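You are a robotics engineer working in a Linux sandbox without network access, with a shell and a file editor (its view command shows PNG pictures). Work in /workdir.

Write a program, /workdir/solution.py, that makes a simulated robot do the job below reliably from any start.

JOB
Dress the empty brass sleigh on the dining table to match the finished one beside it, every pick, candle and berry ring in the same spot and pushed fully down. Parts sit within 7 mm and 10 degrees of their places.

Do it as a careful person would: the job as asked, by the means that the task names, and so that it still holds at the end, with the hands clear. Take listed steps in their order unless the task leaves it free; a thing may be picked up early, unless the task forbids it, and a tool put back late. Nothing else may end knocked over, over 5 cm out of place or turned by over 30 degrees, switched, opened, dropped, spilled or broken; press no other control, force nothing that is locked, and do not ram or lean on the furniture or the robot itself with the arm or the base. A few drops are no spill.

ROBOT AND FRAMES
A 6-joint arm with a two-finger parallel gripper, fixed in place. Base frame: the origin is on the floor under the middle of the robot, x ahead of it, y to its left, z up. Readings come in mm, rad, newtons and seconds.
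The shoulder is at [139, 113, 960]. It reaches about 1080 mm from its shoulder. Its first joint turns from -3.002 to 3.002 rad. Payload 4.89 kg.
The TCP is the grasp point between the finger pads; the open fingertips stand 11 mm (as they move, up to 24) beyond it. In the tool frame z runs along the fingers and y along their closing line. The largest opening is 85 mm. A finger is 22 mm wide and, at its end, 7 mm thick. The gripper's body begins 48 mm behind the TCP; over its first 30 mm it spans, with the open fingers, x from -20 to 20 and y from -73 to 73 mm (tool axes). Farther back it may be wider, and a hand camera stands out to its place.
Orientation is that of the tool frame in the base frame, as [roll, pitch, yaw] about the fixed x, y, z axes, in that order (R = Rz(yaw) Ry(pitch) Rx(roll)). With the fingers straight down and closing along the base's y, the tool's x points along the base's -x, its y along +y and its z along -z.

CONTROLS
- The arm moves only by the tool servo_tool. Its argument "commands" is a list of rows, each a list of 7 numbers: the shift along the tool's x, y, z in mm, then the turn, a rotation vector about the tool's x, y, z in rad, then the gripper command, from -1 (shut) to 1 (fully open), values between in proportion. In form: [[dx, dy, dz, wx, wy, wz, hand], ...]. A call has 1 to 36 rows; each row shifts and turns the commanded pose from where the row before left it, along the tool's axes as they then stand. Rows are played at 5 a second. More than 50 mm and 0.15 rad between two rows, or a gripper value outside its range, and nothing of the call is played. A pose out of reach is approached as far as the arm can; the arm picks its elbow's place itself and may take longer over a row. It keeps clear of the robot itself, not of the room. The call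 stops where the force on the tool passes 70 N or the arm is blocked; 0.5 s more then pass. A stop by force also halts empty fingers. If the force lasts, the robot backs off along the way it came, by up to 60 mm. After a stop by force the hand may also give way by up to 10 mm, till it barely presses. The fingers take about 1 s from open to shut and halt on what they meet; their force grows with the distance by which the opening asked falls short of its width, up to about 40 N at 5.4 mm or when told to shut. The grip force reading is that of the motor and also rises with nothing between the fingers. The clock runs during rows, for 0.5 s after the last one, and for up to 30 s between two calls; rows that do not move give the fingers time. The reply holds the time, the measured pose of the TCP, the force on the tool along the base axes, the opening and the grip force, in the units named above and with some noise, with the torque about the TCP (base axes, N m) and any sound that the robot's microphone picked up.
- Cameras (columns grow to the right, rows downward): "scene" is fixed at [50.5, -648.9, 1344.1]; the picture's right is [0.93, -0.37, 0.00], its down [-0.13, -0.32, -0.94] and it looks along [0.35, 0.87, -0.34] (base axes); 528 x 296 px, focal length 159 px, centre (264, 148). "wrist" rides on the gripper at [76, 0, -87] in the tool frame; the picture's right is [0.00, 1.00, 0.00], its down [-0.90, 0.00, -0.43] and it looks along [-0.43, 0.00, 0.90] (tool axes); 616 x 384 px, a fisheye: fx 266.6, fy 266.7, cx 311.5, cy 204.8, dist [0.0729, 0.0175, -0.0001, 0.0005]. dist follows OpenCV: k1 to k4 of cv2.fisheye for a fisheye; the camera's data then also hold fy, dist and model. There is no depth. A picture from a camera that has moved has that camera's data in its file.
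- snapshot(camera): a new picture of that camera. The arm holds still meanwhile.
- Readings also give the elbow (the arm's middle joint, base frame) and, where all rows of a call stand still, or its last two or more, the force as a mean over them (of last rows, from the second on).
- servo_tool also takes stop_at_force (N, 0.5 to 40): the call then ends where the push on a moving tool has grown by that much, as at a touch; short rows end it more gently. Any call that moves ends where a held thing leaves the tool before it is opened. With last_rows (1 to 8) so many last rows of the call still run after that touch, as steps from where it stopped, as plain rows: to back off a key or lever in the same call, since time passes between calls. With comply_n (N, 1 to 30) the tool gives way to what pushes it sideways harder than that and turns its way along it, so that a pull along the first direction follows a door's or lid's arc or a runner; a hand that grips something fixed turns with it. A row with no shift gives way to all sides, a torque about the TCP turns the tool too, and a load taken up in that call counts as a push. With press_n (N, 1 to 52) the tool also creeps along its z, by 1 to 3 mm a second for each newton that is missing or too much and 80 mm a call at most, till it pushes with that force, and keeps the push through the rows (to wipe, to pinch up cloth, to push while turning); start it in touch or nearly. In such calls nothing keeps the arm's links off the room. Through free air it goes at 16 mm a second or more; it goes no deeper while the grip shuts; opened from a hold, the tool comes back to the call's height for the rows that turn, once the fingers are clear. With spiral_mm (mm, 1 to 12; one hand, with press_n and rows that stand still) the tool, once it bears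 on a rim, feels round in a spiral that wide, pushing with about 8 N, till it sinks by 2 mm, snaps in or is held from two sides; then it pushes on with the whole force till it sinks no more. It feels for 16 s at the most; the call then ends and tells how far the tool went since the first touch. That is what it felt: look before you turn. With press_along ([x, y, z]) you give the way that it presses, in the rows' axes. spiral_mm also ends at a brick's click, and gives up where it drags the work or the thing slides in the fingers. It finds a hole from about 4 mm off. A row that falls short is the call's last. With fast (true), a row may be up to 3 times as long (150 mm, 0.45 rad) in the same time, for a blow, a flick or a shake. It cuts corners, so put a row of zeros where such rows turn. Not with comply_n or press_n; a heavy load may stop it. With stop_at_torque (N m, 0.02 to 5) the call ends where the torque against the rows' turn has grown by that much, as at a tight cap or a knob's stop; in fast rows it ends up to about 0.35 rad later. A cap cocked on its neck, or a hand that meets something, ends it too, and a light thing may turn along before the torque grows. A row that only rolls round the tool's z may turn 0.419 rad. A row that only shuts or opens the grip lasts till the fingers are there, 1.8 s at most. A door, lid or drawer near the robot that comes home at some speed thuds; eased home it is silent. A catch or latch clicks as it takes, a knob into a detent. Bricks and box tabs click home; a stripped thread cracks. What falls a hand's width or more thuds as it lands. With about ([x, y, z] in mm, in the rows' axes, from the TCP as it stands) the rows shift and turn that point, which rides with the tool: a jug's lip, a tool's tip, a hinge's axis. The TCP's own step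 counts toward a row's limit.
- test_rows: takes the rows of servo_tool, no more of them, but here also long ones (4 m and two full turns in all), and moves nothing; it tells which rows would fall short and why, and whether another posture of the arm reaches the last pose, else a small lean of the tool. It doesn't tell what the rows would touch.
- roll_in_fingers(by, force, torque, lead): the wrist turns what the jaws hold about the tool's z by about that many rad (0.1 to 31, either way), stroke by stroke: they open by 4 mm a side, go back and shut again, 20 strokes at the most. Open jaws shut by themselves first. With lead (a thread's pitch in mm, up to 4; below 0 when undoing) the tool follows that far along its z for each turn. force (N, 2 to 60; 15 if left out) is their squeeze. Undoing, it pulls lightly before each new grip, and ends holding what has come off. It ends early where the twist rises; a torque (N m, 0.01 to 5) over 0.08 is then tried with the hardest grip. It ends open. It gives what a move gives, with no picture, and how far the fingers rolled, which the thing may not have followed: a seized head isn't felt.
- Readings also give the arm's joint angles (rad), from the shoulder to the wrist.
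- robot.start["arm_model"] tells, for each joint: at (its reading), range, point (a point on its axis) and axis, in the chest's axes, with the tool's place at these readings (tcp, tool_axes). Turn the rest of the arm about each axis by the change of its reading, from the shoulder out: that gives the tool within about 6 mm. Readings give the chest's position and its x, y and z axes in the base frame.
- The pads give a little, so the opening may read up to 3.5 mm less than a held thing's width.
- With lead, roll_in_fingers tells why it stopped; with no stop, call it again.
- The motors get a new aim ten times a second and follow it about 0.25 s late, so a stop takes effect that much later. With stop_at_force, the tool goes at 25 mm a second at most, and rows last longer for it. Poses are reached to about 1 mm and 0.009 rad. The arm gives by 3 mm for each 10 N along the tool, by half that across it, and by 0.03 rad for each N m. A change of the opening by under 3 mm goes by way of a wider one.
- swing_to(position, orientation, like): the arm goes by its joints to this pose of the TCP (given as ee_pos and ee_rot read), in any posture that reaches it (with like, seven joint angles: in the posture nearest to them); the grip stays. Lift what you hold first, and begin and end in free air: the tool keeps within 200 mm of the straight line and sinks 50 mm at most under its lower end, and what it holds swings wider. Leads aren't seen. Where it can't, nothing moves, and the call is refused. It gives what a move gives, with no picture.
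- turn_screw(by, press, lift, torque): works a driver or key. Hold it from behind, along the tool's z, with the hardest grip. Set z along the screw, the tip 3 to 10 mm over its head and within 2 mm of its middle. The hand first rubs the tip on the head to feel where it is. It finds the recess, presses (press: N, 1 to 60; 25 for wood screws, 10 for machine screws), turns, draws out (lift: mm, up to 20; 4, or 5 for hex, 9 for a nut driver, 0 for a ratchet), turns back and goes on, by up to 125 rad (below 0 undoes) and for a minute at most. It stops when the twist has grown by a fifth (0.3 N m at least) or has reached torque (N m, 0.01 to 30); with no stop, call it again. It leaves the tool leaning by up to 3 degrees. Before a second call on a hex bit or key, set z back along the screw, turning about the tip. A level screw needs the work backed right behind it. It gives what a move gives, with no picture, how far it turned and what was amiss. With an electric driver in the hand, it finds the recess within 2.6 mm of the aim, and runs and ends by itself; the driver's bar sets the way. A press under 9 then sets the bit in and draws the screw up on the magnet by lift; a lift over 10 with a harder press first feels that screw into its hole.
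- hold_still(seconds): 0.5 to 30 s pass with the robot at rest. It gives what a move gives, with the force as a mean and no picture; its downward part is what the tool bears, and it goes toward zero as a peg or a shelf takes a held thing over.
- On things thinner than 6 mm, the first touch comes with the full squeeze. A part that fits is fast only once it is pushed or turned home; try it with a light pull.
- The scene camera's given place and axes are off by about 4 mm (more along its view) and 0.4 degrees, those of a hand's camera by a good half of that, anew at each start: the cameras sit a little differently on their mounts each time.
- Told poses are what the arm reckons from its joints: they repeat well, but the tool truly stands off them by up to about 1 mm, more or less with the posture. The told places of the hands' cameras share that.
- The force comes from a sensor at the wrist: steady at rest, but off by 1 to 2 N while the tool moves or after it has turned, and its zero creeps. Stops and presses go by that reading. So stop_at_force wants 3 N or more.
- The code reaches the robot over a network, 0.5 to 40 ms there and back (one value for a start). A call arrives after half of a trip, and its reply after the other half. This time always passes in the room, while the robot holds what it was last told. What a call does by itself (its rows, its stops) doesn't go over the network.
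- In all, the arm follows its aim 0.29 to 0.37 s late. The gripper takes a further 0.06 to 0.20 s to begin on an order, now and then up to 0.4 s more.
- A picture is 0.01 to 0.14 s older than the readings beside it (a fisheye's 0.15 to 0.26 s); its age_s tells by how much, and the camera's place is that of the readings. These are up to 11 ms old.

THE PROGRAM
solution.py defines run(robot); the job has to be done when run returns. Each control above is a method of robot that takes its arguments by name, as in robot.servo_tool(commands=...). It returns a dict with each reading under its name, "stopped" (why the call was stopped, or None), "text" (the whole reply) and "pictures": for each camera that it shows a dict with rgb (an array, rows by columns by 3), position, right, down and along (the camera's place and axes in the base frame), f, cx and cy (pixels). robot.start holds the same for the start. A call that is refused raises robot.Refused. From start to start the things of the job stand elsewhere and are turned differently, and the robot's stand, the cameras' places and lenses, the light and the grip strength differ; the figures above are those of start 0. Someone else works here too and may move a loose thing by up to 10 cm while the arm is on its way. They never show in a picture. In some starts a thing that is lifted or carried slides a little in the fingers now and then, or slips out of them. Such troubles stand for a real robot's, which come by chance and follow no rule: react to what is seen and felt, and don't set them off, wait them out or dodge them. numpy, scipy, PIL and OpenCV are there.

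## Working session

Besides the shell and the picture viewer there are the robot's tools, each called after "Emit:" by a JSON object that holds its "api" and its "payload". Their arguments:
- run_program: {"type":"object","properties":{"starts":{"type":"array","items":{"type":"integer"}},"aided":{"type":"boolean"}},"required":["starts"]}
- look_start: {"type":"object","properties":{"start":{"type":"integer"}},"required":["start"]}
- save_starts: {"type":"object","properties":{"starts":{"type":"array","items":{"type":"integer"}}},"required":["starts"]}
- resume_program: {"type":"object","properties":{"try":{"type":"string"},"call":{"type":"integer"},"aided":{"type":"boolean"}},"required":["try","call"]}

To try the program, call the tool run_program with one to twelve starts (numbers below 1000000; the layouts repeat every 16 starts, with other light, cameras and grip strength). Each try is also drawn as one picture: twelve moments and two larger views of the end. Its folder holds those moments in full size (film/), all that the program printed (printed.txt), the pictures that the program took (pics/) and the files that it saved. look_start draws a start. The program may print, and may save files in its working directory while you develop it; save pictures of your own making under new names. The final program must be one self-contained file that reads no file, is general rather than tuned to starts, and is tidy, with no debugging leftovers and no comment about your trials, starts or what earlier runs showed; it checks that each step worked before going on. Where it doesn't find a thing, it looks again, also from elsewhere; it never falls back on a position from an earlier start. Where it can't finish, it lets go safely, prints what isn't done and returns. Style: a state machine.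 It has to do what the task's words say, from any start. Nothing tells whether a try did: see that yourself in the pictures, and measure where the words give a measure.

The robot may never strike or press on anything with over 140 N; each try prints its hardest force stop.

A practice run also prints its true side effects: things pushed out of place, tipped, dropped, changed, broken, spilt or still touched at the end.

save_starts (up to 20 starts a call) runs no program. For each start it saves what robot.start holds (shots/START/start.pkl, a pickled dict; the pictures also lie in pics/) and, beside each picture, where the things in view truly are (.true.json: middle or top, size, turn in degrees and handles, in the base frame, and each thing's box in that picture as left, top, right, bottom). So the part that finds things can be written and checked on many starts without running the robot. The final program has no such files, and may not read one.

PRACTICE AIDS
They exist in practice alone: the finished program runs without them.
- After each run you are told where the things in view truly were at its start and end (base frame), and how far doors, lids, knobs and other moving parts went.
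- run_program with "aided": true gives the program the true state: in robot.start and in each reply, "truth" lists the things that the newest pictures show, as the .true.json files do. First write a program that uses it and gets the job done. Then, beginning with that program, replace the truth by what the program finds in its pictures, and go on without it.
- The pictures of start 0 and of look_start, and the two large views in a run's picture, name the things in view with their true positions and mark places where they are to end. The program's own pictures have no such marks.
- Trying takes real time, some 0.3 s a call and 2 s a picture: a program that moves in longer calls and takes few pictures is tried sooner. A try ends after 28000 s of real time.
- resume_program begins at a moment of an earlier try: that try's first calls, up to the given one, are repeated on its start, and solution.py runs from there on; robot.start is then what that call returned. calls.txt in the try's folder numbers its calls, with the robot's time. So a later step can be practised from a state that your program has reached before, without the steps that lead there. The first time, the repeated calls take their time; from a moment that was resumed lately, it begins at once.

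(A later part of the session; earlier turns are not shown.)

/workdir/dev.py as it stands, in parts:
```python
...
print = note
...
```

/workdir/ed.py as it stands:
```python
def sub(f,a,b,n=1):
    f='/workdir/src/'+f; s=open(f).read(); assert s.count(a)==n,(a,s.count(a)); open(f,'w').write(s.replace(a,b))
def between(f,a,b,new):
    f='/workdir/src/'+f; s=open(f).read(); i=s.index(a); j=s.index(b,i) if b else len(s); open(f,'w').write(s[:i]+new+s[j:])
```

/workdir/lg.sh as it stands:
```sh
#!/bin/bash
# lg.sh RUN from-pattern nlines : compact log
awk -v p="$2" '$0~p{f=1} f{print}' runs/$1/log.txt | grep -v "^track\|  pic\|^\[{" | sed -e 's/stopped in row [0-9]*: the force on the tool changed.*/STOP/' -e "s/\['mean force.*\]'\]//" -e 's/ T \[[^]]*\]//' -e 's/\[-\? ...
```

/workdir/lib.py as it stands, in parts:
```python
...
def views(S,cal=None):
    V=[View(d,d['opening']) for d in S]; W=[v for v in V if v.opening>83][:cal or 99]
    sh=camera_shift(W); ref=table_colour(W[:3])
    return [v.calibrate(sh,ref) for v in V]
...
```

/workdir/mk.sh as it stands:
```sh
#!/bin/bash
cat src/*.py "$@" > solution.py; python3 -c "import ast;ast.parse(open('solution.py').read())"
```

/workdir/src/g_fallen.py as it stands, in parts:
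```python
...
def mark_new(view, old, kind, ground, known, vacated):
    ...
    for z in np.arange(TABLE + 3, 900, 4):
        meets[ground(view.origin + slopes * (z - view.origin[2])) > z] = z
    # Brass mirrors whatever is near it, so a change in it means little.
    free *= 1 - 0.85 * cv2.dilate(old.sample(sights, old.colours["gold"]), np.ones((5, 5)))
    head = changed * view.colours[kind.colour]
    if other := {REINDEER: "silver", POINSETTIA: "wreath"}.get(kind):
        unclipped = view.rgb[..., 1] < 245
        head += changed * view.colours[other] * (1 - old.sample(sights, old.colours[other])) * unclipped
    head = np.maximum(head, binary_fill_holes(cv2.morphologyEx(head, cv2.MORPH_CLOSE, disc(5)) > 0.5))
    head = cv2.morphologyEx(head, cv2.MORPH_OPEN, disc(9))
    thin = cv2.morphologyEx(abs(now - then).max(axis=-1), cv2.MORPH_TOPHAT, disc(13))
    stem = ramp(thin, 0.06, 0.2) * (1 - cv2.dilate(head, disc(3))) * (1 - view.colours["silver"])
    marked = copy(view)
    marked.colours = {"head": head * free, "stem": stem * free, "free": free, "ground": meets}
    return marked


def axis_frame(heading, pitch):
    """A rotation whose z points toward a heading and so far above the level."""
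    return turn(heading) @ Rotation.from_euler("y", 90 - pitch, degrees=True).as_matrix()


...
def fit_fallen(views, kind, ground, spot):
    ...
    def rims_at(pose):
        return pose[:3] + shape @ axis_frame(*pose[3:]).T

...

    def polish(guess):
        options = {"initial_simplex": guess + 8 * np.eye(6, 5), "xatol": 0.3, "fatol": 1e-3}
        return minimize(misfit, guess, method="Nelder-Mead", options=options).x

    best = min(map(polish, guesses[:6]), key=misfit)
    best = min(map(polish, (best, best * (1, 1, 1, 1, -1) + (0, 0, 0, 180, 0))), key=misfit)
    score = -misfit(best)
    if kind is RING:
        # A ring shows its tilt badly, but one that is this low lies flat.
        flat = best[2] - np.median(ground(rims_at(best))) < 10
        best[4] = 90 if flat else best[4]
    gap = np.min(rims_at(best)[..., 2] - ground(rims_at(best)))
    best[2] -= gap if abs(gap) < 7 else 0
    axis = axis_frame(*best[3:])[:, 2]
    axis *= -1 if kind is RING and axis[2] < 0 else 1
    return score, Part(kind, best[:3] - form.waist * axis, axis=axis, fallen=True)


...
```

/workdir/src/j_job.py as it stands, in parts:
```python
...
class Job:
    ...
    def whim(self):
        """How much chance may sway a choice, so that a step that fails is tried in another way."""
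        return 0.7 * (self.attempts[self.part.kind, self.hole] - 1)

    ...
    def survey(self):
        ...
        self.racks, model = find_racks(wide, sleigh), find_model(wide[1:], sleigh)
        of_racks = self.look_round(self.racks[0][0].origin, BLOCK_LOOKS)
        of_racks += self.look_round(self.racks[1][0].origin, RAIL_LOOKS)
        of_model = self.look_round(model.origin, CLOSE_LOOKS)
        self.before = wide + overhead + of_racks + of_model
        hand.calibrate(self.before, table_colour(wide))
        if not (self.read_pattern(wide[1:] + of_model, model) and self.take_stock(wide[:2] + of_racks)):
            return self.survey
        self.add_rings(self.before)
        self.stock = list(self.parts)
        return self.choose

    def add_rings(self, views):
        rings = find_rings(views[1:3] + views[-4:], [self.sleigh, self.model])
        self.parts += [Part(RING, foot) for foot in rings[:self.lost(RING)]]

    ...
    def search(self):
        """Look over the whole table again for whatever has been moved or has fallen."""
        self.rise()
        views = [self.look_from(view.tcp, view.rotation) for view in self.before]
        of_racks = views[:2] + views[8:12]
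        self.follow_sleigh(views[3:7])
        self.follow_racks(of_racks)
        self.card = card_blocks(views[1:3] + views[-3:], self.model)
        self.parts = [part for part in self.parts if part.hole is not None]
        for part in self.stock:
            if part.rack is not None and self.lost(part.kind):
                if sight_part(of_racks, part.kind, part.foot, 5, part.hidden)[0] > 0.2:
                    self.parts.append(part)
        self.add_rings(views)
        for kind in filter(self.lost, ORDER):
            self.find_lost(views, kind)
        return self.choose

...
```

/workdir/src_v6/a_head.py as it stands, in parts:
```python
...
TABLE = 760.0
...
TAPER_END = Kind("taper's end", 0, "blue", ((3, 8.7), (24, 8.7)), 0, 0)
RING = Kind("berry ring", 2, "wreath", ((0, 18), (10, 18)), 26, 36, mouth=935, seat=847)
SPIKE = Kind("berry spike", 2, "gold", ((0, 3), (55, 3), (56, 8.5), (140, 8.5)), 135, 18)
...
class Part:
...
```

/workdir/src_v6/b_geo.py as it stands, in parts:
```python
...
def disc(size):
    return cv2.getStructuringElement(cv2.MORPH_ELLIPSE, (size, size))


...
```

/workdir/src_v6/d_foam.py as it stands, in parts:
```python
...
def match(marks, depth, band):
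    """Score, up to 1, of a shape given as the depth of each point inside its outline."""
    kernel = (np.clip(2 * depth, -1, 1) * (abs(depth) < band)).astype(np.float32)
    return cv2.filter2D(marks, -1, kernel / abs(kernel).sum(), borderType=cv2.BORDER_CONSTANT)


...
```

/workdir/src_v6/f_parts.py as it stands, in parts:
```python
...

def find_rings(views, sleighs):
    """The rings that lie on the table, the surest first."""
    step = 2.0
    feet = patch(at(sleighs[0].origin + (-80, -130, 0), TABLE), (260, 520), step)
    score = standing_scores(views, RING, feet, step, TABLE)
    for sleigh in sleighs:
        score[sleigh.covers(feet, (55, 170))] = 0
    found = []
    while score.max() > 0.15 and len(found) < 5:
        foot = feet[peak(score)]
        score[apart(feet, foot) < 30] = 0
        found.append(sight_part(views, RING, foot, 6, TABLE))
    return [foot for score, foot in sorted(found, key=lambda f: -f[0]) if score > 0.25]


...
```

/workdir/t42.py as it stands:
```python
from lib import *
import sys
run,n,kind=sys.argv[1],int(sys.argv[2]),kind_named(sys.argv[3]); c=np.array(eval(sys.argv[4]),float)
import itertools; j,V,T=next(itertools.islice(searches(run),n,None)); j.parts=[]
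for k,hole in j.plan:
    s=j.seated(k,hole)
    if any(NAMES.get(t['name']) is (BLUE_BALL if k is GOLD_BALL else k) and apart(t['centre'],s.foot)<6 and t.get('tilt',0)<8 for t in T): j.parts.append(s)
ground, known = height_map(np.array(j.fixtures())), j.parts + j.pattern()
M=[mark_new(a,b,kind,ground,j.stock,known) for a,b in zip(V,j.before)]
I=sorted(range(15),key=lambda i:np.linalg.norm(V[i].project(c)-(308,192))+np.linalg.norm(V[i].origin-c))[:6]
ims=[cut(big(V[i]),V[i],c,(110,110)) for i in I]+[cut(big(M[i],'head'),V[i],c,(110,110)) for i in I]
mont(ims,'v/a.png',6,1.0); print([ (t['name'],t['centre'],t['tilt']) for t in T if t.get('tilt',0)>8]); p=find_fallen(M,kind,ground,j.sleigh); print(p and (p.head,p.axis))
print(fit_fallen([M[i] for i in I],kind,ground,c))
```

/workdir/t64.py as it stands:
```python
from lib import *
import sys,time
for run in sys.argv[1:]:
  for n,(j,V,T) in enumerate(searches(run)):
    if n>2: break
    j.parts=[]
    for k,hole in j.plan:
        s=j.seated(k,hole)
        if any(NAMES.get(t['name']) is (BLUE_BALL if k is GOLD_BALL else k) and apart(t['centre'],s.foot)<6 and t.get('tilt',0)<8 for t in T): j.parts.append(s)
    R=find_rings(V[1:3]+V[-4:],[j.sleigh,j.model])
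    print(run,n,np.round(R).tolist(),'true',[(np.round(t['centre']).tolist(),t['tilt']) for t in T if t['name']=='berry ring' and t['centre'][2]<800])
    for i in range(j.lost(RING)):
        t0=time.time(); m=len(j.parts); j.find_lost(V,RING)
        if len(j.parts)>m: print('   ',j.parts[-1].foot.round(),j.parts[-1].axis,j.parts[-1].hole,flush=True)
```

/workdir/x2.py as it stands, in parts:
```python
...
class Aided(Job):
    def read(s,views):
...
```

```bash
cd /workdir && (python3 t64.py 023_start101 023_start103 023_start107 024_start109 024_start110 025_start25 > o1.txt 2>&1 & python3 t64.py 024_start111 022_start11 022_start13 022_start7 022_start8 > o2.txt 2>&1; wait); cat o1.txt o2.txt
```

```text
023_start101 0 [] true []
023_start101 1 [] true []
023_start101 2 [] true []
023_start103 0 [[679.0, -673.0, 760.0]] true []
    [ 676. -670.  766.] [ 0.29 -0.2   0.93] None
023_start107 0 [[694.0, -603.0, 760.0]] true []
    [ 692. -604.  760.] [0. 0. 1.] None
    [ 863. -308.  847.] [0. 0. 1.] 7
024_start109 0 [[632.0, -391.0, 760.0]] true []
    [ 632. -392.  760.] [0. 0. 1.] None
    [ 795. -174.  847.] [0. 0. 1.] 7
024_start110 0 [[615.0, -579.0, 760.0], [706.0, -744.0, 760.0]] true []
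    [ 615. -579.  760.] [0. 0. 1.] None
    [ 702. -743.  766.] [ 0.32 -0.06  0.94] None
024_start110 1 [[615.0, -579.0, 760.0], [707.0, -745.0, 760.0]] true []
    [ 616. -579.  760.] [0. 0. 1.] None
    [ 702. -743.  766.] [ 0.29 -0.11  0.95] None
025_start25 0 [[767.0, -579.0, 760.0]] true []
    [ 761. -580.  771.] [0.34 0.24 0.91] None
025_start25 1 [[767.0, -579.0, 760.0]] true []
    [ 761. -580.  774.] [0.26 0.66 0.71] None
024_start111 0 [] true []
024_start111 1 [] true []
024_start111 2 [] true []
022_start11 0 [[701.0, -615.0, 760.0], [849.0, -463.0, 760.0]] true [([848.0, -462.0, 765.0], 0)]
    [ 702. -614.  760.] [0. 0. 1.] None
    [ 842. -464.  769.] [0.47 0.   0.88] None
022_start11 1 [[702.0, -616.0, 760.0], [851.0, -463.0, 760.0]] true [([848.0, -462.0, 765.0], 0)]
    [ 698. -615.  766.] [ 0.28 -0.15  0.95] None
    [ 844. -464.  767.] [ 0.41 -0.    0.91] None
022_start11 2 [[688.0, -607.0, 760.0]] true [([686.0, -606.0, 765.0], 0)]
    [ 684. -607.  767.] [ 0.35 -0.19  0.92] None
022_start13 0 [[670.0, -444.0, 760.0], [629.0, -500.0, 760.0]] true [([670.0, -445.0, 765.0], 0)]
    [ 623. -500.  770.] [ 0.47 -0.26  0.84] None
    [ 670. -444.  760.] [0. 0. 1.] None
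022_start13 1 [[755.0, -237.0, 760.0], [670.0, -444.0, 760.0]] true [([670.0, -445.0, 765.0], 0), ([754.0, -239.0, 765.0], 180)]
    [ 755. -236.  766.] [-0.05 -0.35  0.93] None
    [ 664. -444.  768.] [ 0.42 -0.2   0.88] None
022_start13 2 [[664.0, -457.0, 760.0]] true []
    [ 660. -456.  767.] [ 0.32 -0.19  0.93] None
022_start7 0 [[707.0, -507.0, 760.0], [682.0, -629.0, 760.0]] true [([706.0, -507.0, 765.0], 0), ([680.0, -628.0, 765.0], 0)]
    [ 706. -507.  760.] [0. 0. 1.] None
    [ 679. -626.  767.] [ 0.21 -0.32  0.92] None
022_start7 1 [[707.0, -507.0, 760.0]] true [([706.0, -507.0, 765.0], 0)]
    [ 706. -507.  760.] [0. 0. 1.] None
022_start7 2 [[707.0, -507.0, 760.0]] true [([706.0, -507.0, 765.0], 0)]
    [ 706. -507.  760.] [0. 0. 1.] None
022_start8 0 [[750.0, -490.0, 760.0], [735.0, -630.0, 760.0]] true [([748.0, -489.0, 765.0], 0), ([732.0, -628.0, 765.0], 0)]
    [ 733. -629.  760.] [0. 0. 1.] None
    [ 749. -491.  760.] [0. 0. 1.] None
022_start8 1 [] true []
022_start8 2 [] true []
```

```bash
cd /workdir && sed -i 's/ground, known = height_map(np.array(j.fixtures())), j.parts + j.pattern()/vac=[p for p in j.stock if kind is RING and p.kind is RING]; ground, known = height_map(np.array(j.fixtures())), [p for p in j.stock if p not in vac] + j.parts + j.pattern()/; s/mark_new(a,b,kind,ground,j.stock,known)/mark_new(a,b,kind,ground,known,vac)/' t42.py && python3 t42.py 022_start13 0 "berry ring" 629,-500,765
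```

```text
[('ball pick', [897.0, -374.0, 844.0], 106)]
(array([ 625.25, -501.43,  773.86]), array([ 0.47, -0.26,  0.84]))
(np.float64(0.5257061806732141), Part(kind=Kind(name='berry ring', count=2, colour='wreath', outline=((0, 18), (10, 18)), grip=26, width=36, mouth=935, seat=847, lag=0.0, facing=False, coloured=None), foot=array([ 623.41, -499.54,  773.9 ]), hidden=760.0, yaw=0.0, axis=array([ 0.38, -0.67,  0.64]), rack=None, hole=None, fallen=True, refusals=0))
```

View /workdir/v/a.png

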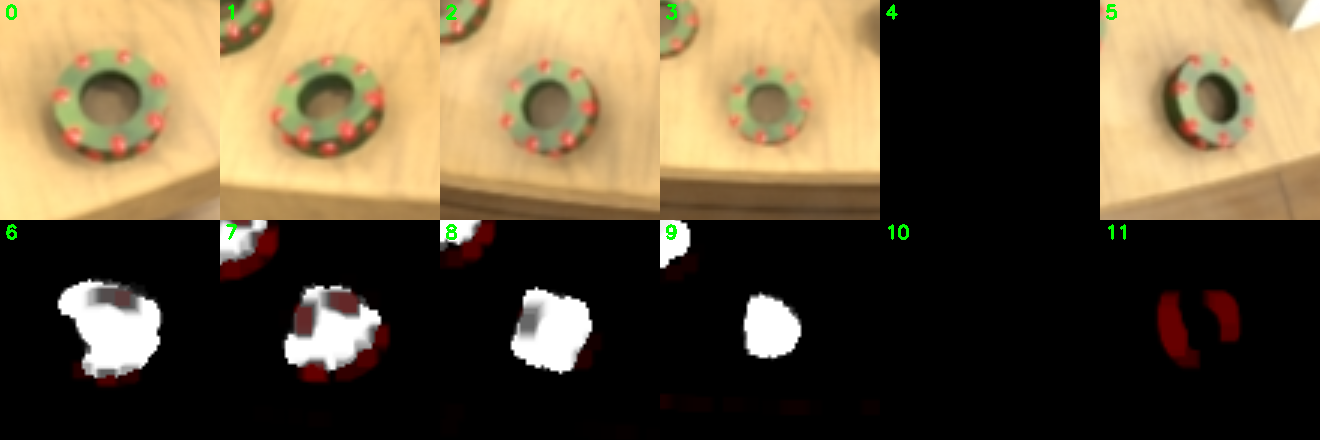

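```bash
cd /workdir && cat > e.py <<'E'
from ed import *
sub('g_fallen.py','''    head = np.maximum(head, binary_fill_holes(cv2.morphologyEx(head, cv2.MORPH_CLOSE, disc(5)) > 0.5))
''','''    bridged = cv2.morphologyEx(head, cv2.MORPH_CLOSE, disc(15 if kind is RING else 5))
    head = np.maximum(head, binary_fill_holes(bridged > 0.5))
''')
E
python3 e.py; python3 t42.py 022_start13 0 "berry ring" 629,-500,765; cp v/a.png v/b.png; python3 t42.py 025_start15 0 "berry ring" 669,-474,778; python3 -c "
import cv2,numpy as np
cv2.imwrite('v/a.png',np.vstack([cv2.imread('v/b.png'),cv2.imread('v/a.png')]))"
```

```text
[('ball pick', [897.0, -374.0, 844.0], 106)]
(array([ 629.2 , -500.39,  765.  ]), array([0., 0., 1.]))
(np.float64(0.8795411932929218), Part(kind=Kind(name='berry ring', count=2, colour='wreath', outline=((0, 18), (10, 18)), grip=26, width=36, mouth=935, seat=847, lag=0.0, facing=False, coloured=None), foot=array([ 628.93, -499.87,  760.  ]), hidden=760.0, yaw=0.0, axis=array([0., 0., 1.]), rack=None, hole=None, fallen=True, refusals=0))
[]
(array([ 669.6 , -475.35,  778.17]), array([0.61, 0.79, 0.04]))
(np.float64(0.7280742149244309), Part(kind=Kind(name='berry ring', count=2, colour='wreath', outline=((0, 18), (10, 18)), grip=26, width=36, mouth=935, seat=847, lag=0.0, facing=False, coloured=None), foot=array([ 665.88, -479.1 ,  777.99]), hidden=760.0, yaw=0.0, axis=array([0.53, 0.85, 0.03]), rack=None, hole=None, fallen=True, refusals=0))
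```

View /workdir/v/a.png

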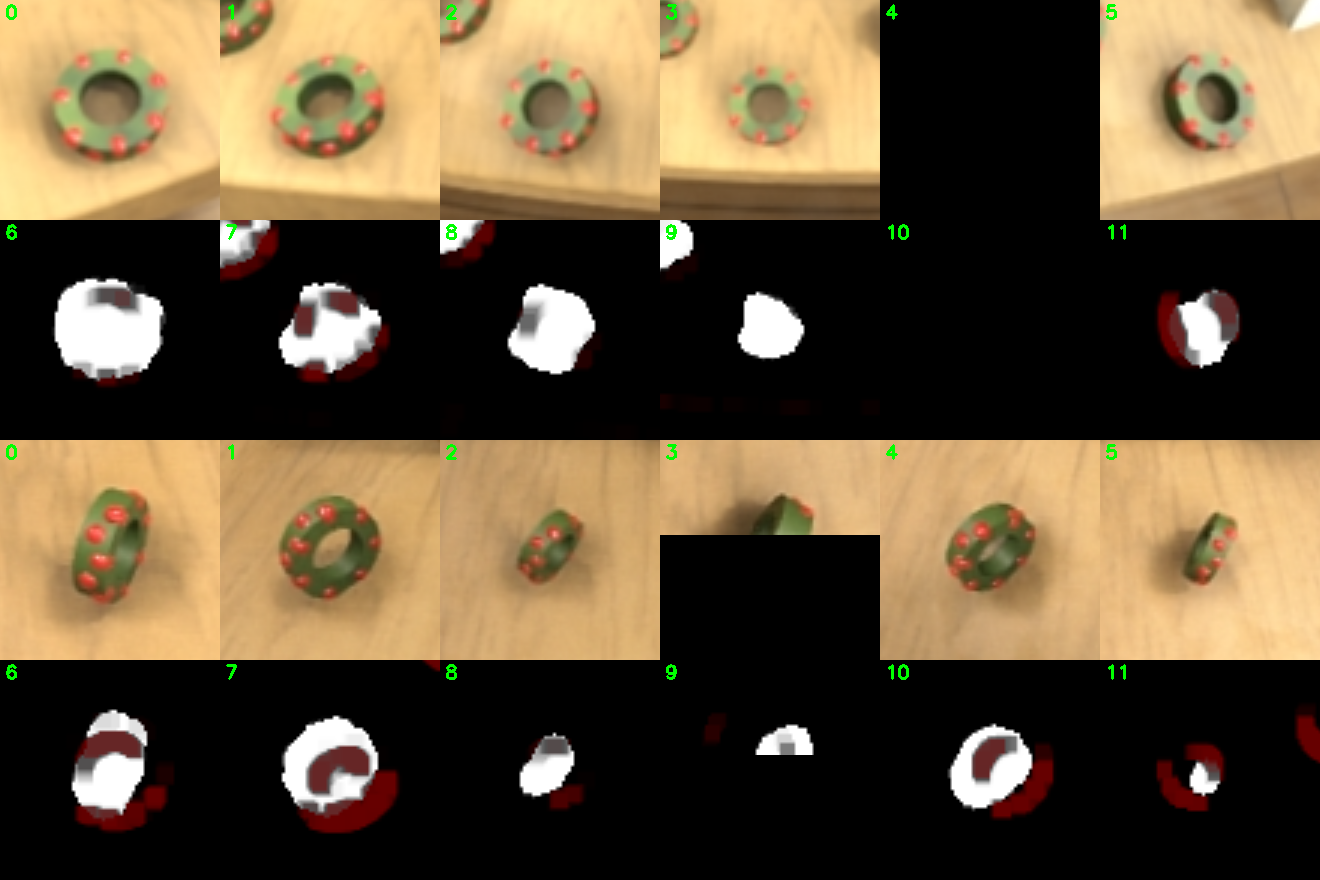

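```bash
cd /workdir && (python3 t64.py 023_start103 023_start107 024_start109 024_start110 025_start25 025_start15 > o1.txt 2>&1 & python3 t64.py 022_start11 022_start13 022_start7 022_start8 > o2.txt 2>&1; wait); cat o1.txt o2.txt
```

```text
023_start103 0 [[679.0, -673.0, 760.0]] true []
    [ 678. -671.  760.] [0. 0. 1.] None
    [ 891. -300.  847.] [0. 0. 1.] 7
023_start107 0 [[694.0, -603.0, 760.0]] true []
    [ 693. -603.  760.] [0. 0. 1.] None
    [ 863. -308.  847.] [0. 0. 1.] 7
024_start109 0 [[632.0, -391.0, 760.0]] true []
    [ 632. -392.  760.] [0. 0. 1.] None
    [ 795. -174.  847.] [0. 0. 1.] 7
024_start110 0 [[615.0, -579.0, 760.0], [706.0, -744.0, 760.0]] true []
    [ 615. -579.  760.] [0. 0. 1.] None
    [ 702. -743.  766.] [ 0.31 -0.03  0.95] None
024_start110 1 [[615.0, -579.0, 760.0], [707.0, -745.0, 760.0]] true []
    [ 615. -579.  760.] [0. 0. 1.] None
    [ 702. -744.  766.] [ 0.31 -0.01  0.95] None
025_start25 0 [[767.0, -579.0, 760.0]] true []
    [ 761. -580.  771.] [0.25 0.46 0.85] None
    [ 832. -417.  847.] [0. 0. 1.] 7
025_start25 1 [[767.0, -579.0, 760.0]] true []
    [ 762. -579.  776.] [0.03 0.85 0.52] None
    [ 832. -417.  847.] [0. 0. 1.] 7
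025_start15 0 [[675.0, -470.0, 760.0]] true []
    [ 667. -479.  778.] [0.61 0.79 0.04] None
    [ 859. -321.  847.] [0. 0. 1.] 7
025_start15 1 [[674.0, -470.0, 760.0]] true []
    [ 663. -479.  778.] [0.73 0.68 0.04] None
    [ 859. -321.  847.] [0. 0. 1.] 7
025_start15 2 [[673.0, -472.0, 760.0]] true []
    [ 670. -473.  778.] [-0.76 -0.65  0.01] None
    [ 859. -321.  847.] [0. 0. 1.] 7
022_start11 0 [[701.0, -615.0, 760.0], [849.0, -463.0, 760.0]] true [([848.0, -462.0, 765.0], 0)]
    [ 700. -616.  760.] [0. 0. 1.] None
    [ 844. -464.  766.] [0.34 0.05 0.94] None
022_start11 1 [[702.0, -616.0, 760.0], [851.0, -463.0, 760.0]] true [([848.0, -462.0, 765.0], 0)]
    [ 700. -617.  760.] [0. 0. 1.] None
    [ 845. -464.  766.] [0.3  0.02 0.95] None
022_start11 2 [[688.0, -607.0, 760.0]] true [([686.0, -606.0, 765.0], 0)]
    [ 684. -607.  766.] [ 0.29 -0.15  0.95] None
022_start13 0 [[670.0, -444.0, 760.0], [629.0, -500.0, 760.0]] true [([670.0, -445.0, 765.0], 0)]
    [ 629. -500.  760.] [0. 0. 1.] None
    [ 669. -443.  760.] [0. 0. 1.] None
022_start13 1 [[755.0, -237.0, 760.0], [670.0, -444.0, 760.0]] true [([670.0, -445.0, 765.0], 0), ([754.0, -239.0, 765.0], 180)]
    [ 755. -236.  767.] [ 0.07 -0.34  0.94] None
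    [ 666. -442.  767.] [ 0.32 -0.19  0.93] None
022_start13 2 [[664.0, -457.0, 760.0]] true []
    [ 663. -457.  760.] [0. 0. 1.] None
022_start7 0 [[707.0, -507.0, 760.0], [682.0, -629.0, 760.0]] true [([706.0, -507.0, 765.0], 0), ([680.0, -628.0, 765.0], 0)]
    [ 706. -507.  760.] [0. 0. 1.] None
    [ 680. -627.  766.] [ 0.11 -0.29  0.95] None
022_start7 1 [[707.0, -507.0, 760.0]] true [([706.0, -507.0, 765.0], 0)]
    [ 706. -507.  760.] [0. 0. 1.] None
022_start7 2 [[707.0, -507.0, 760.0]] true [([706.0, -507.0, 765.0], 0)]
    [ 706. -507.  760.] [0. 0. 1.] None
022_start8 0 [[750.0, -490.0, 760.0], [735.0, -630.0, 760.0]] true [([748.0, -489.0, 765.0], 0), ([732.0, -628.0, 765.0], 0)]
    [ 734. -629.  760.] [0. 0. 1.] None
    [ 749. -491.  760.] [0. 0. 1.] None
022_start8 1 [] true []
022_start8 2 [] true []
```

```bash
cd /workdir && cat > e.py <<'E'
from ed import *
sub('g_fallen.py','''    if kind is RING:
        # A ring shows its tilt badly, but one that is this low lies flat.
        flat = best[2] - np.median(ground(rims_at(best))) < 10
        best[4] = 90 if flat else best[4]
    gap = np.min(rims_at(best)[..., 2] - ground(rims_at(best)))
    best[2] -= gap if abs(gap) < 7 else 0
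    axis = axis_frame(*best[3:])[:, 2]
    axis *= -1 if kind is RING and axis[2] < 0 else 1
    return score, Part(kind, best[:3] - form.waist * axis, axis=axis, fallen=True)
''','''    # A ring shows its tilt badly, but one that is this low lies flat.
    flat = kind is RING and best[2] - np.median(ground(rims_at(best))) < 13.5
    best[4] = 90 if flat else best[4]
    gap = np.min(rims_at(best)[..., 2] - ground(rims_at(best)))
    best[2] -= gap if abs(gap) < 7 or flat and gap > 0 else 0
    axis = axis_frame(*best[3:])[:, 2]
    axis *= -1 if kind is RING and axis[2] < 0 else 1
    return score, Part(kind, best[:3] - form.waist * axis, axis=axis, fallen=not (flat and best[2] < TABLE + 6))
''')
sub('f_parts.py','''def find_rings(views, sleighs):
    """The rings that lie on the table, the surest first."""''','''def find_rings(views, sleighs, least):
    """The rings that lie flat on the table with at least some score, the surest first."""''')
sub('f_parts.py','if score > 0.25]','if score > least]')
sub('j_job.py','''        self.add_rings(self.before)
''','''        self.add_rings(self.before, 0.25)
''')
sub('j_job.py','''    def add_rings(self, views):
        rings = find_rings(views[1:3] + views[-4:], [self.sleigh, self.model])
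''','''    def add_rings(self, views, least):
        rings = find_rings(views[1:3] + views[-4:], [self.sleigh, self.model], least)
''')
sub('j_job.py','''        self.add_rings(views)
        for kind in filter''','''        # A ring on its edge can pass for a flat one, so each failure asks for a better likeness.
        self.add_rings(views, 0.33 + self.whim() / 20)
        for kind in filter''')
sub('a_head.py','mouth=935, seat=847)','mouth=935, seat=847, lag=4)')
E
python3 e.py; sed -i 's/R=find_rings(V\[1:3\]+V\[-4:\],\[j.sleigh,j.model\])/R=find_rings(V[1:3]+V[-4:],[j.sleigh,j.model],.33)/; s/j.parts\[-1\].hole,flush/j.parts[-1].hole,j.parts[-1].fallen,flush/' t64.py; (python3 t64.py 024_start110 025_start25 025_start15 > o1.txt 2>&1 & python3 t64.py 022_start11 022_start13 > o2.txt 2>&1; wait); cat o1.txt o2.txt; ./lg.sh 025_start25 "STATE grasp berry ring" 40 200
```

```text
024_start110 0 [[615.0, -579.0, 760.0], [706.0, -744.0, 760.0]] true []
    [ 615. -579.  760.] [0. 0. 1.] None False
    [ 703. -743.  760.] [0. 0. 1.] None False
024_start110 1 [[615.0, -579.0, 760.0], [707.0, -745.0, 760.0]] true []
    [ 615. -579.  760.] [0. 0. 1.] None False
    [ 703. -744.  760.] [0. 0. 1.] None False
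025_start25 0 [[767.0, -579.0, 760.0]] true []
    [ 761. -580.  771.] [0.25 0.46 0.85] None True
    [ 832. -417.  847.] [0. 0. 1.] 7 False
025_start25 1 [[767.0, -579.0, 760.0]] true []
    [ 762. -579.  776.] [0.03 0.85 0.52] None True
    [ 832. -417.  847.] [0. 0. 1.] 7 False
025_start15 0 [] true []
    [ 667. -479.  778.] [0.61 0.79 0.04] None True
    [ 859. -321.  847.] [0. 0. 1.] 7 False
025_start15 1 [] true []
    [ 663. -479.  778.] [0.73 0.68 0.04] None True
    [ 859. -321.  847.] [0. 0. 1.] 7 False
025_start15 2 [] true []
    [ 670. -473.  778.] [-0.76 -0.65  0.01] None True
    [ 859. -321.  847.] [0. 0. 1.] 7 False
022_start11 0 [[701.0, -615.0, 760.0], [849.0, -463.0, 760.0]] true [([848.0, -462.0, 765.0], 0)]
    [ 700. -616.  760.] [0. 0. 1.] None False
    [ 846. -463.  760.] [0. 0. 1.] None False
022_start11 1 [[702.0, -616.0, 760.0], [851.0, -463.0, 760.0]] true [([848.0, -462.0, 765.0], 0)]
    [ 700. -617.  760.] [0. 0. 1.] None False
    [ 846. -464.  760.] [0. 0. 1.] None False
022_start11 2 [[688.0, -607.0, 760.0]] true [([686.0, -606.0, 765.0], 0)]
    [ 686. -608.  760.] [0. 0. 1.] None False
022_start13 0 [[670.0, -444.0, 760.0]] true [([670.0, -445.0, 765.0], 0)]
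    [ 629. -500.  760.] [0. 0. 1.] None False
    [ 669. -443.  760.] [0. 0. 1.] None False
022_start13 1 [[755.0, -237.0, 760.0], [670.0, -444.0, 760.0]] true [([670.0, -445.0, 765.0], 0), ([754.0, -239.0, 765.0], 180)]
    [ 755. -238.  766.] [0. 0. 1.] None True
    [ 667. -443.  760.] [0. 0. 1.] None False
022_start13 2 [[664.0, -457.0, 760.0]] true []
    [ 663. -457.  760.] [0. 0. 1.] None False
STATE grasp berry ring 7 tries 0
  # 127 take<grasp t 202.5 [689.1, -673.1, 831.3] [0.522, 2.714] F [0.2, -0.6, 0.0] w 52.1 0.1  
  # 128 take<grasp t 205.4 [687.9, -673.3, 786.3] [0.522, 2.714] F [0.2, 0.7, 0.3] w 52.1 0.1  
sight_part take berry ring 0.74 [689.35, -673.79, 760.0] off 1.12
  # 130 grip<close t 207.4 [687.9, -673.2, 786.5] [0.522, 2.714] F [0.3, 0.5, 0.8] w 34.9 30.6  
  # 131 grasp<g t 209.1 [687.8, -672.9, 817.7] [0.522, 2.714] F [0.4, 0.4, 0.0] w 34.9 31.1  
STATE carry berry ring 7 tries 0 tilt 30 lean [-0.5, 0.0, 0.0] held [13.21, 0.08, 22.97]
  # 132 travel<carry t 211.0 [687.8, -672.8, 993.2] [0.52, 2.714] F [0.4, 0.4, -0.2] w 34.4 31.1  
  # 133 travel<carry t 213.6 [832.8, -414.9, 993.6] [0.522, -3.068] F [0.4, -0.2, 0.9] w 34.4 30.5  
  # 134 travel<carry t 215.1 [832.3, -416.3, 983.9] [0.522, -3.067] F [0.5, 0.4, 0.3] w 34.4 30.8  
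STATE align berry ring 7 tries 0
  # 136 align<g t 217.1 [832.4, -416.1, 971.0] [0.522, -3.067] F [-0.6, -0.4, -0.2] w 34.4 30.9  
sight_part see_foot berry ring 0.76 [832.59, -417.73, 944.92] off 1.0
STATE insert berry ring 7 tries 0 tilt 30 lean [-0.5, 0.0, 0.0] held [13.28, -0.91, 22.93]
  # 138 set_down<insert t 218.7 [831.9, -415.6, 962.8] [0.522, -3.067] F [0.3, -0.5, 0.4] w 34.4 31.2  
  # 139 set_down<insert t 224.4 [831.4, -415.3, 873.5] [0.527, -3.067] F [0.2, 0.7, 0.7] w 34.4 30.5 STOP
STATE release berry ring 7 tries 0 tilt 30 lean [-0.5, 0.0, 0.0] held [13.28, -0.91, 22.93]
  # 140 release<g t 225.8 [831.4, -415.2, 873.4] [0.529, -3.065] F [-0.2, 1.2, 4.8] w 34.4 30.6  
  # 141 grip<let_go t 227.8 [831.3, -415.2, 873.5] [0.527, -3.064] F [-0.1, 0.6, -0.8] w 42.0 0.0  
  # 142 let_go<release t 229.4 [831.5, -415.1, 900.4] [0.527, -3.064] F [0.0, 0.1, -0.6] w 42.0 0.2  
STATE verify berry ring 7 tries 0
sight_part verify berry ring 0.52 [832.17, -416.97, 847.0] off 1.0
STATE locate berry ring 10 tries 0
  # 144 travel<locate t 231.2 [831.8, -415.5, 974.0] [0.527, -3.064] F [0.7, 0.1, -0.9] w 42.0 0.1  
  # 145 travel<locate t 233.4 [683.1, -579.7, 974.2] [0.524, 2.55] F [-0.9, 1.3, -1.7] w 42.0 0.0  
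  # 146 travel<locate t 240.3 [682.6, -579.5, 830.4] [0.522, 2.56] F [0.0, 0.1, -0.1] w 42.0 0.1  
  # 147 grip<locate t 241.8 [682.6, -579.5, 830.4] [0.522, 2.56] F [0.0, -0.1, 0.0] w 52.1 0.1  
sight_part locate berry ring 0.71 [684.35, -581.29, 760.0] off 1.8
STATE grasp berry ring 10 tries 0
  # 149 take<grasp t 242.7 [683.5, -581.4, 830.3] [0.522, 2.56] F [0.5, -0.3, -0.3] w 52.1 0.1  
  # 150 take<grasp t 245.4 [684.3, -580.9, 785.7] [0.522, 2.56] F [-0.2, -0.3, 0.4] w 52.1 0.0  
sight_part take berry ring 0.75 [685.35, -581.79, 760.0] off 1.12
  # 152 grip<close t 247.2 [684.8, -580.5, 786.6] [0.522, 2.56] F [-0.3, -0.3, 1.8] w 34.9 30.8  
  # 153 grasp<g t 248.8 [684.8, -581.0, 817.7] [0.522, 2.56] F [0.1, 0.4, -0.2] w 34.9 31.3  
STATE carry berry ring 10 tries 0 tilt 30 lean [-0.5, 0.0, 0.0] held [13.26, -0.01, 23.06]
  # 154 travel<carry t 250.8 [685.0, -580.4, 993.1] [0.522, 2.56] F [-0.8, 0.3, -0.4] w 20.4 0.8  ['heard: thud']
  # 155 travel<carry t 251.7 [692.6, -565.3, 991.8] [0.515, 2.592] F [-0.6, 0.2, -0.9] w 0.0 20.8 stopped in row 3: the held thing left the tool; the commanded pose is now the measured one ['stopped i
STATE dropped berry ring 10 tries 0
The berry ring has slipped out.
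  # 156 grip<let_go t 253.8 [691.3, -567.1, 993.5] [0.519, 2.586] F [-0.4, -0.1, -0.2] w 42.0 0.1  
```

```bash
cd /workdir && cat > t65.py <<'E'
import re,glob,sys,numpy as np
for f in sorted(glob.glob('runs/*/log.txt')):
    if not re.search(sys.argv[1],f): continue
    L=open(f).read().split('\n'); out=[]; cur=None
    for l in L:
        m=re.match(r'STATE (carry|insert|release|dropped) (.*?) (\d+) tries (\d+)(?: tilt (\S+) lean \[.*?\] held (\[.*\]))?',l)
        if m:
            if m[1]=='carry' and m[4]=='0' and m[6]: cur=np.array(eval(m[6])); name=m[2]; n=0
            if m[1]=='release' and cur is not None:
                d=np.array(eval(m[6]))-cur; rel=(name,d,m[4],m[5])
                if np.linalg.norm(d)>3.2: out.append(f'{name}{np.round(d,1).tolist()}t{m[4]}')
            if m[1]=='dropped': out.append('DROP '+m[2])
    print(f.split('/')[1],*out)
E
python3 t65.py '/0(1[0-9]|2[3-5])_' | cut -c1-260
```

```text
010_start13
010_start9
011_start0
011_start1
011_start2
011_start3
011_start4
011_start5
011_start6
011_start7
012_start10
012_start11
012_start12
012_start13
012_start14
012_start3
012_start7
012_start8
013_start10
013_start12
013_start13
013_start15
013_start25
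013_start26
013_start28
013_start40
014_start15
015_start12
016_start15
016_start16
016_start25
017_start15
017_start17
017_start18
017_start19
017_start20
017_start21
017_start22
017_start25
018_start0
019_start1
019_start18
019_start4
023_start100 blue ball[3.2, 1.2, -1.8]t0
023_start101 berry spike[-3.2, 1.1, 1.8]t0 gold ball[-6.2, -0.3, 14.8]t1 gold ball[-2.8, -5.4, 1.2]t1
023_start102 fir[2.7, 2.2, -1.6]t1
023_start103 berry spike[-3.6, 0.2, 2.1]t0 berry spike[-3.0, 1.6, 1.7]t0 fir[2.6, 2.5, -1.5]t0 blue ball[4.0, 2.0, -2.3]t0
023_start104 taper[4.8, -0.8, -2.7]t0 berry spike[-5.5, 1.6, 3.2]t0 fir[2.4, 3.4, -1.4]t0 blue ball[2.6, 1.8, -1.5]t0
023_start105 berry spike[-2.1, 2.2, 1.5]t1 blue ball[3.1, 1.4, -2.4]t1
023_start106
023_start107 fir[2.2, 2.5, -1.2]t0
024_start108 fir[2.3, 3.5, -0.5]t1 fir[1.6, 3.0, -0.9]t0 blue ball[3.4, 1.1, -1.9]t0
024_start109 berry spike[-3.0, 0.4, 1.7]t0
024_start110 blue ball[2.9, -0.5, -1.7]t0
024_start111 taper[2.6, -1.4, -1.5]t0 berry spike[-4.6, -0.5, 2.6]t0 berry spike[-3.4, 0.9, 2.0]t0 gold ball[-8.0, -0.8, 19.0]t1 gold ball[-3.0, -0.2, 3.4]t3
024_start112 berry spike[-2.6, 2.2, 1.5]t0
024_start113 candle cup[3.0, -0.7, 3.9]t1 blue ball[3.2, 0.2, -1.8]t0
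024_start114 blue ball[2.5, 1.6, -1.4]t0
024_start115 berry spike[-0.9, 2.1, 3.5]t1
025_start109 blue ball[2.8, 0.9, -1.6]t0 fir[-0.0, 3.2, 0.0]t0
025_start110 fir[2.0, 3.0, -1.1]t0
025_start111 berry spike[-3.2, -0.7, 1.9]t0 berry spike[-3.3, 0.2, 2.0]t0
025_start15 taper[4.8, -0.4, -2.8]t0 DROP berry ring blue ball[1.9, 0.9, -5.4]t1
025_start25 DROP berry ring
```

```bash
cd /workdir && for r in 013_start25 016_start25 017_start25 013_start15 014_start15 016_start15 017_start15 025_start15 025_start25; do echo "== $r"; grep -n "thud\|left the tool" runs/$r/log.txt runs/$r/printed.txt 2>/dev/null | cut -c1-230 | head -4; done; grep -l "left the tool" runs/*/log.txt | tr '\n' ' '; ./lg.sh 025_start15 "STATE carry berry ring 10" 8 200;  ./lg.sh 023_start101 "STATE grasp gold ball" 40 170
```

```text
== 013_start25
runs/013_start25/log.txt:284:  # 212 travel<carry t 353.6 [815.5, -29.9, 1056.8] [-3.14, 0.529, -2.506] F [-0.2, 0.4, -0.8] T [-0.01, -0.06, -0.02] w 0.0 19.3 stopped in row 5: the held thing left the tool; the commanded pose is n
== 016_start25
== 017_start25
runs/017_start25/log.txt:41:  # 35 travel<carry t 56.5 [829.8, -410.0, 898.1] [3.138, 0.515, -3.045] F [-0.1, 0.9, -1.1] T [-0.03, -0.1, -0.03] w 0.0 23.8 stopped in row 9: the held thing left the tool; the commanded pose is now t
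== 013_start15
runs/013_start15/log.txt:292:  # 216 travel<carry t 335.7 [862.3, -20.0, 966.8] [3.138, 0.53, -2.612] F [-0.4, 0.2, 1.9] T [-0.07, 0.09, 0.0] w 0.0 27.1 stopped in row 3: the held thing left the tool; the commanded pose is now the
== 014_start15
== 016_start15
== 017_start15
== 025_start15
runs/025_start15/log.txt:223:  # 156 travel<carry t 239.1 [674.8, -476.4, 990.0] [-3.14, 0.52, 2.532] F [0.4, -0.3, 0.4] T [0.06, 0.08, -0.01] w 0.0 27.7 stopped in row 6: the held thing left the tool; the commanded pose is now th
== 025_start25
runs/025_start25/log.txt:220:  # 154 travel<carry t 250.8 [685.0, -580.4, 993.1] [-3.14, 0.522, 2.56] F [-0.8, 0.3, -0.4] T [-0.03, -0.13, 0.0] w 20.4 0.8  ['heard: thud']
runs/025_start25/log.txt:221:  # 155 travel<carry t 251.7 [692.6, -565.3, 991.8] [-3.138, 0.515, 2.592] F [-0.6, 0.2, -0.9] T [-0.04, -0.15, 0.01] w 0.0 20.8 stopped in row 3: the held thing left the tool; the commanded pose is no
runs/013_start15/log.txt runs/013_start25/log.txt runs/017_start25/log.txt runs/022_start8/log.txt runs/025_start15/log.txt runs/025_start25/log.txt STATE carry berry ring 10 tries 0 tilt 30 lean [-0.5, 0.0, 0.0] held [12.92, 0.04, 22.56]
  # 156 travel<carry t 239.1 [674.8, -476.4, 990.0] [0.52, 2.532] F [0.4, -0.3, 0.4] w 0.0 27.7 stopped in row 6: the held thing left the tool; the commanded pose is now the measured one ['stopped in 
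STATE dropped berry ring 10 tries 0
The berry ring has slipped out.
  # 157 grip<let_go t 240.9 [674.9, -476.3, 989.6] [0.52, 2.532] F [0.5, -0.3, 0.8] w 41.6 0.0  
  # 158 let_go<dropped t 242.5 [674.8, -476.2, 1019.5] [0.52, 2.532] F [0.5, -0.5, -0.2] w 41.6 0.1  
STATE search berry ring 10 tries 0
  # 159 travel<rise t 244.3 [640.0, -476.3, 1019.4] [0.267, -3.14] F [-1.8, -2.3, 2.0] w 41.6 0.1  
STATE grasp gold ball 1 tries 0
  # 331 take<grasp t 526.1 [719.3, -347.4, 868.2] [0.527, 3.006] F [-0.6, -0.1, 0.0] w 52.0 0.0  
  # 332 take<grasp t 529.0 [721.5, -347.7, 822.1] [0.527, 3.006] F [0.1, 0.2, 0.1] w 52.0 0.1  
sight_part take gold ball 0.52 [722.0, -347.7, 765.3] off 2.0
  # 334 grip<close t 530.7 [721.5, -347.7, 822.2] [0.527, 3.004] F [0.2, -0.3, 0.3] w 35.5 23.0  
  # 335 grasp<g t 532.4 [721.2, -347.5, 854.2] [0.527, 3.004] F [0.5, 0.1, -0.6] w 35.5 23.2  
STATE carry gold ball 1 tries 0 tilt 30 lean [-0.7, 0.0, 0.0] held [28.62, -0.08, 49.18]
  # 336 travel<carry t 533.7 [721.3, -347.7, 946.4] [0.527, 3.004] F [0.5, 0.2, -0.3] w 35.5 22.9  
  # 337 travel<carry t 536.3 [814.8, -277.2, 946.7] [0.529, 1.883] F [-1.7, -1.3, 2.1] w 35.5 23.0  
  # 338 travel<carry t 539.2 [814.8, -277.9, 903.2] [0.518, 1.892] F [-0.3, 0.6, 0.2] w 35.5 22.6  
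STATE align gold ball 1 tries 0
  # 340 align<g t 541.1 [817.0, -278.7, 889.0] [0.518, 1.892] F [0.4, -0.7, 0.6] w 35.5 23.0  
find_tip see_foot exp [817.63, -278.61, 832.13] hole [816.38, -277.67, 823.0] seen [817.06, -276.16, 832.13]
STATE insert gold ball 1 tries 0 tilt 30 lean [-0.7, 0.0, 0.0] held [30.8, 0.16, 47.94]
  # 342 set_down<insert t 542.7 [817.2, -280.2, 879.6] [0.518, 1.892] F [0.1, -0.4, -0.4] w 35.5 22.7  
  # 343 set_down<insert t 543.7 [817.3, -280.4, 878.4] [0.518, 1.892] F [0.5, -0.1, 0.3] w 35.5 22.3 STOP
  # 344 feel_foot<insert t 545.4 [816.9, -280.3, 888.5] [0.518, 1.892] F [0.5, 0.3, -0.5] w 35.5 23.0  
STATE align gold ball 1 tries 1
  # 345 align<g t 546.7 [816.9, -280.3, 888.5] [0.518, 1.892] F [0.1, -0.2, -0.1] w 35.5 23.0  
find_tip see_foot exp [816.67, -277.67, 832.05] hole [816.09, -277.91, 823.0] seen [816.52, -277.24, 832.05]
STATE insert gold ball 1 tries 1 tilt 30 lean [-0.7, 0.0, 0.0] held [31.1, 0.16, 47.54]
  # 347 set_down<insert t 548.3 [817.1, -281.4, 880.3] [0.518, 1.892] F [-0.3, -0.2, 0.4] w 35.5 23.1  
  # 348 set_down<insert t 549.4 [816.8, -281.4, 878.5] [0.518, 1.892] F [0.3, 0.5, 0.1] w 35.5 23.1 STOP
  # 349 feel_foot<insert t 551.0 [816.9, -281.4, 888.4] [0.518, 1.892] F [-0.1, -0.1, -0.8] w 35.5 22.7  
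STATE align gold ball 1 tries 2
  # 350 align<g t 552.3 [816.6, -281.4, 889.3] [0.518, 1.892] F [-0.1, 0.2, -0.6] w 35.5 23.3  
find_tip see_foot exp [816.49, -278.36, 833.15] hole [816.33, -278.54, 823.0] seen [816.42, -278.14, 833.15]
STATE insert gold ball 1 tries 2 tilt 30 lean [-0.7, 0.0, 0.0] held [31.34, 0.16, 47.52]
  # 352 set_down<insert t 553.9 [817.0, -280.3, 880.0] [0.518, 1.892] F [0.2, 0.1, 0.6] w 35.5 23.3  
  # 353 set_down<insert t 555.0 [817.0, -280.5, 878.4] [0.518, 1.892] F [0.3, 0.0, 0.5] w 35.5 23.1 STOP
  # 354 feel_foot<insert t 556.7 [817.0, -280.5, 888.1] [0.518, 1.892] F [0.4, -0.3, -0.6] w 35.5 22.8  
STATE align gold ball 1 tries 3
  # 355 align<g t 558.0 [816.9, -281.3, 889.2] [0.518, 1.892] F [-0.3, 0.0, 0.4] w 35.5 22.6  
find_tip see_foot exp [816.32, -278.15, 833.06] hole [816.56, -278.68, 823.0] seen [816.18, -277.72, 833.06]
STATE insert gold ball 1 tries 3 tilt 30 lean [-0.7, 0.0, 0.0] held [31.69, 0.16, 47.21]
  # 357 set_down<insert t 559.5 [817.5, -283.6, 880.0] [0.518, 1.892] F [0.0, 0.1, 0.4] w 35.5 22.4  
  # 358 set_down<insert t 560.6 [817.9, -283.3, 879.3] [0.518, 1.892] F [-0.8, 0.5, 0.2] w 35.5 22.8 STOP
  # 359 feel_foot<insert t 562.3 [817.6, -283.2, 890.0] [0.518, 1.892] F [-0.2, 0.5, -0.4] w 35.5 23.0  
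STATE align gold ball 1 tries 4
  # 360 align<g t 563.6 [817.6, -283.2, 889.9] [0.518, 1.892] F [0.0, 0.0, -0.2] w 35.5 23.5  
```

```bash
cd /workdir && awk 'length>120' src/*.py; ./mk.sh dev.py x3.py
```

```text
(no output)
```

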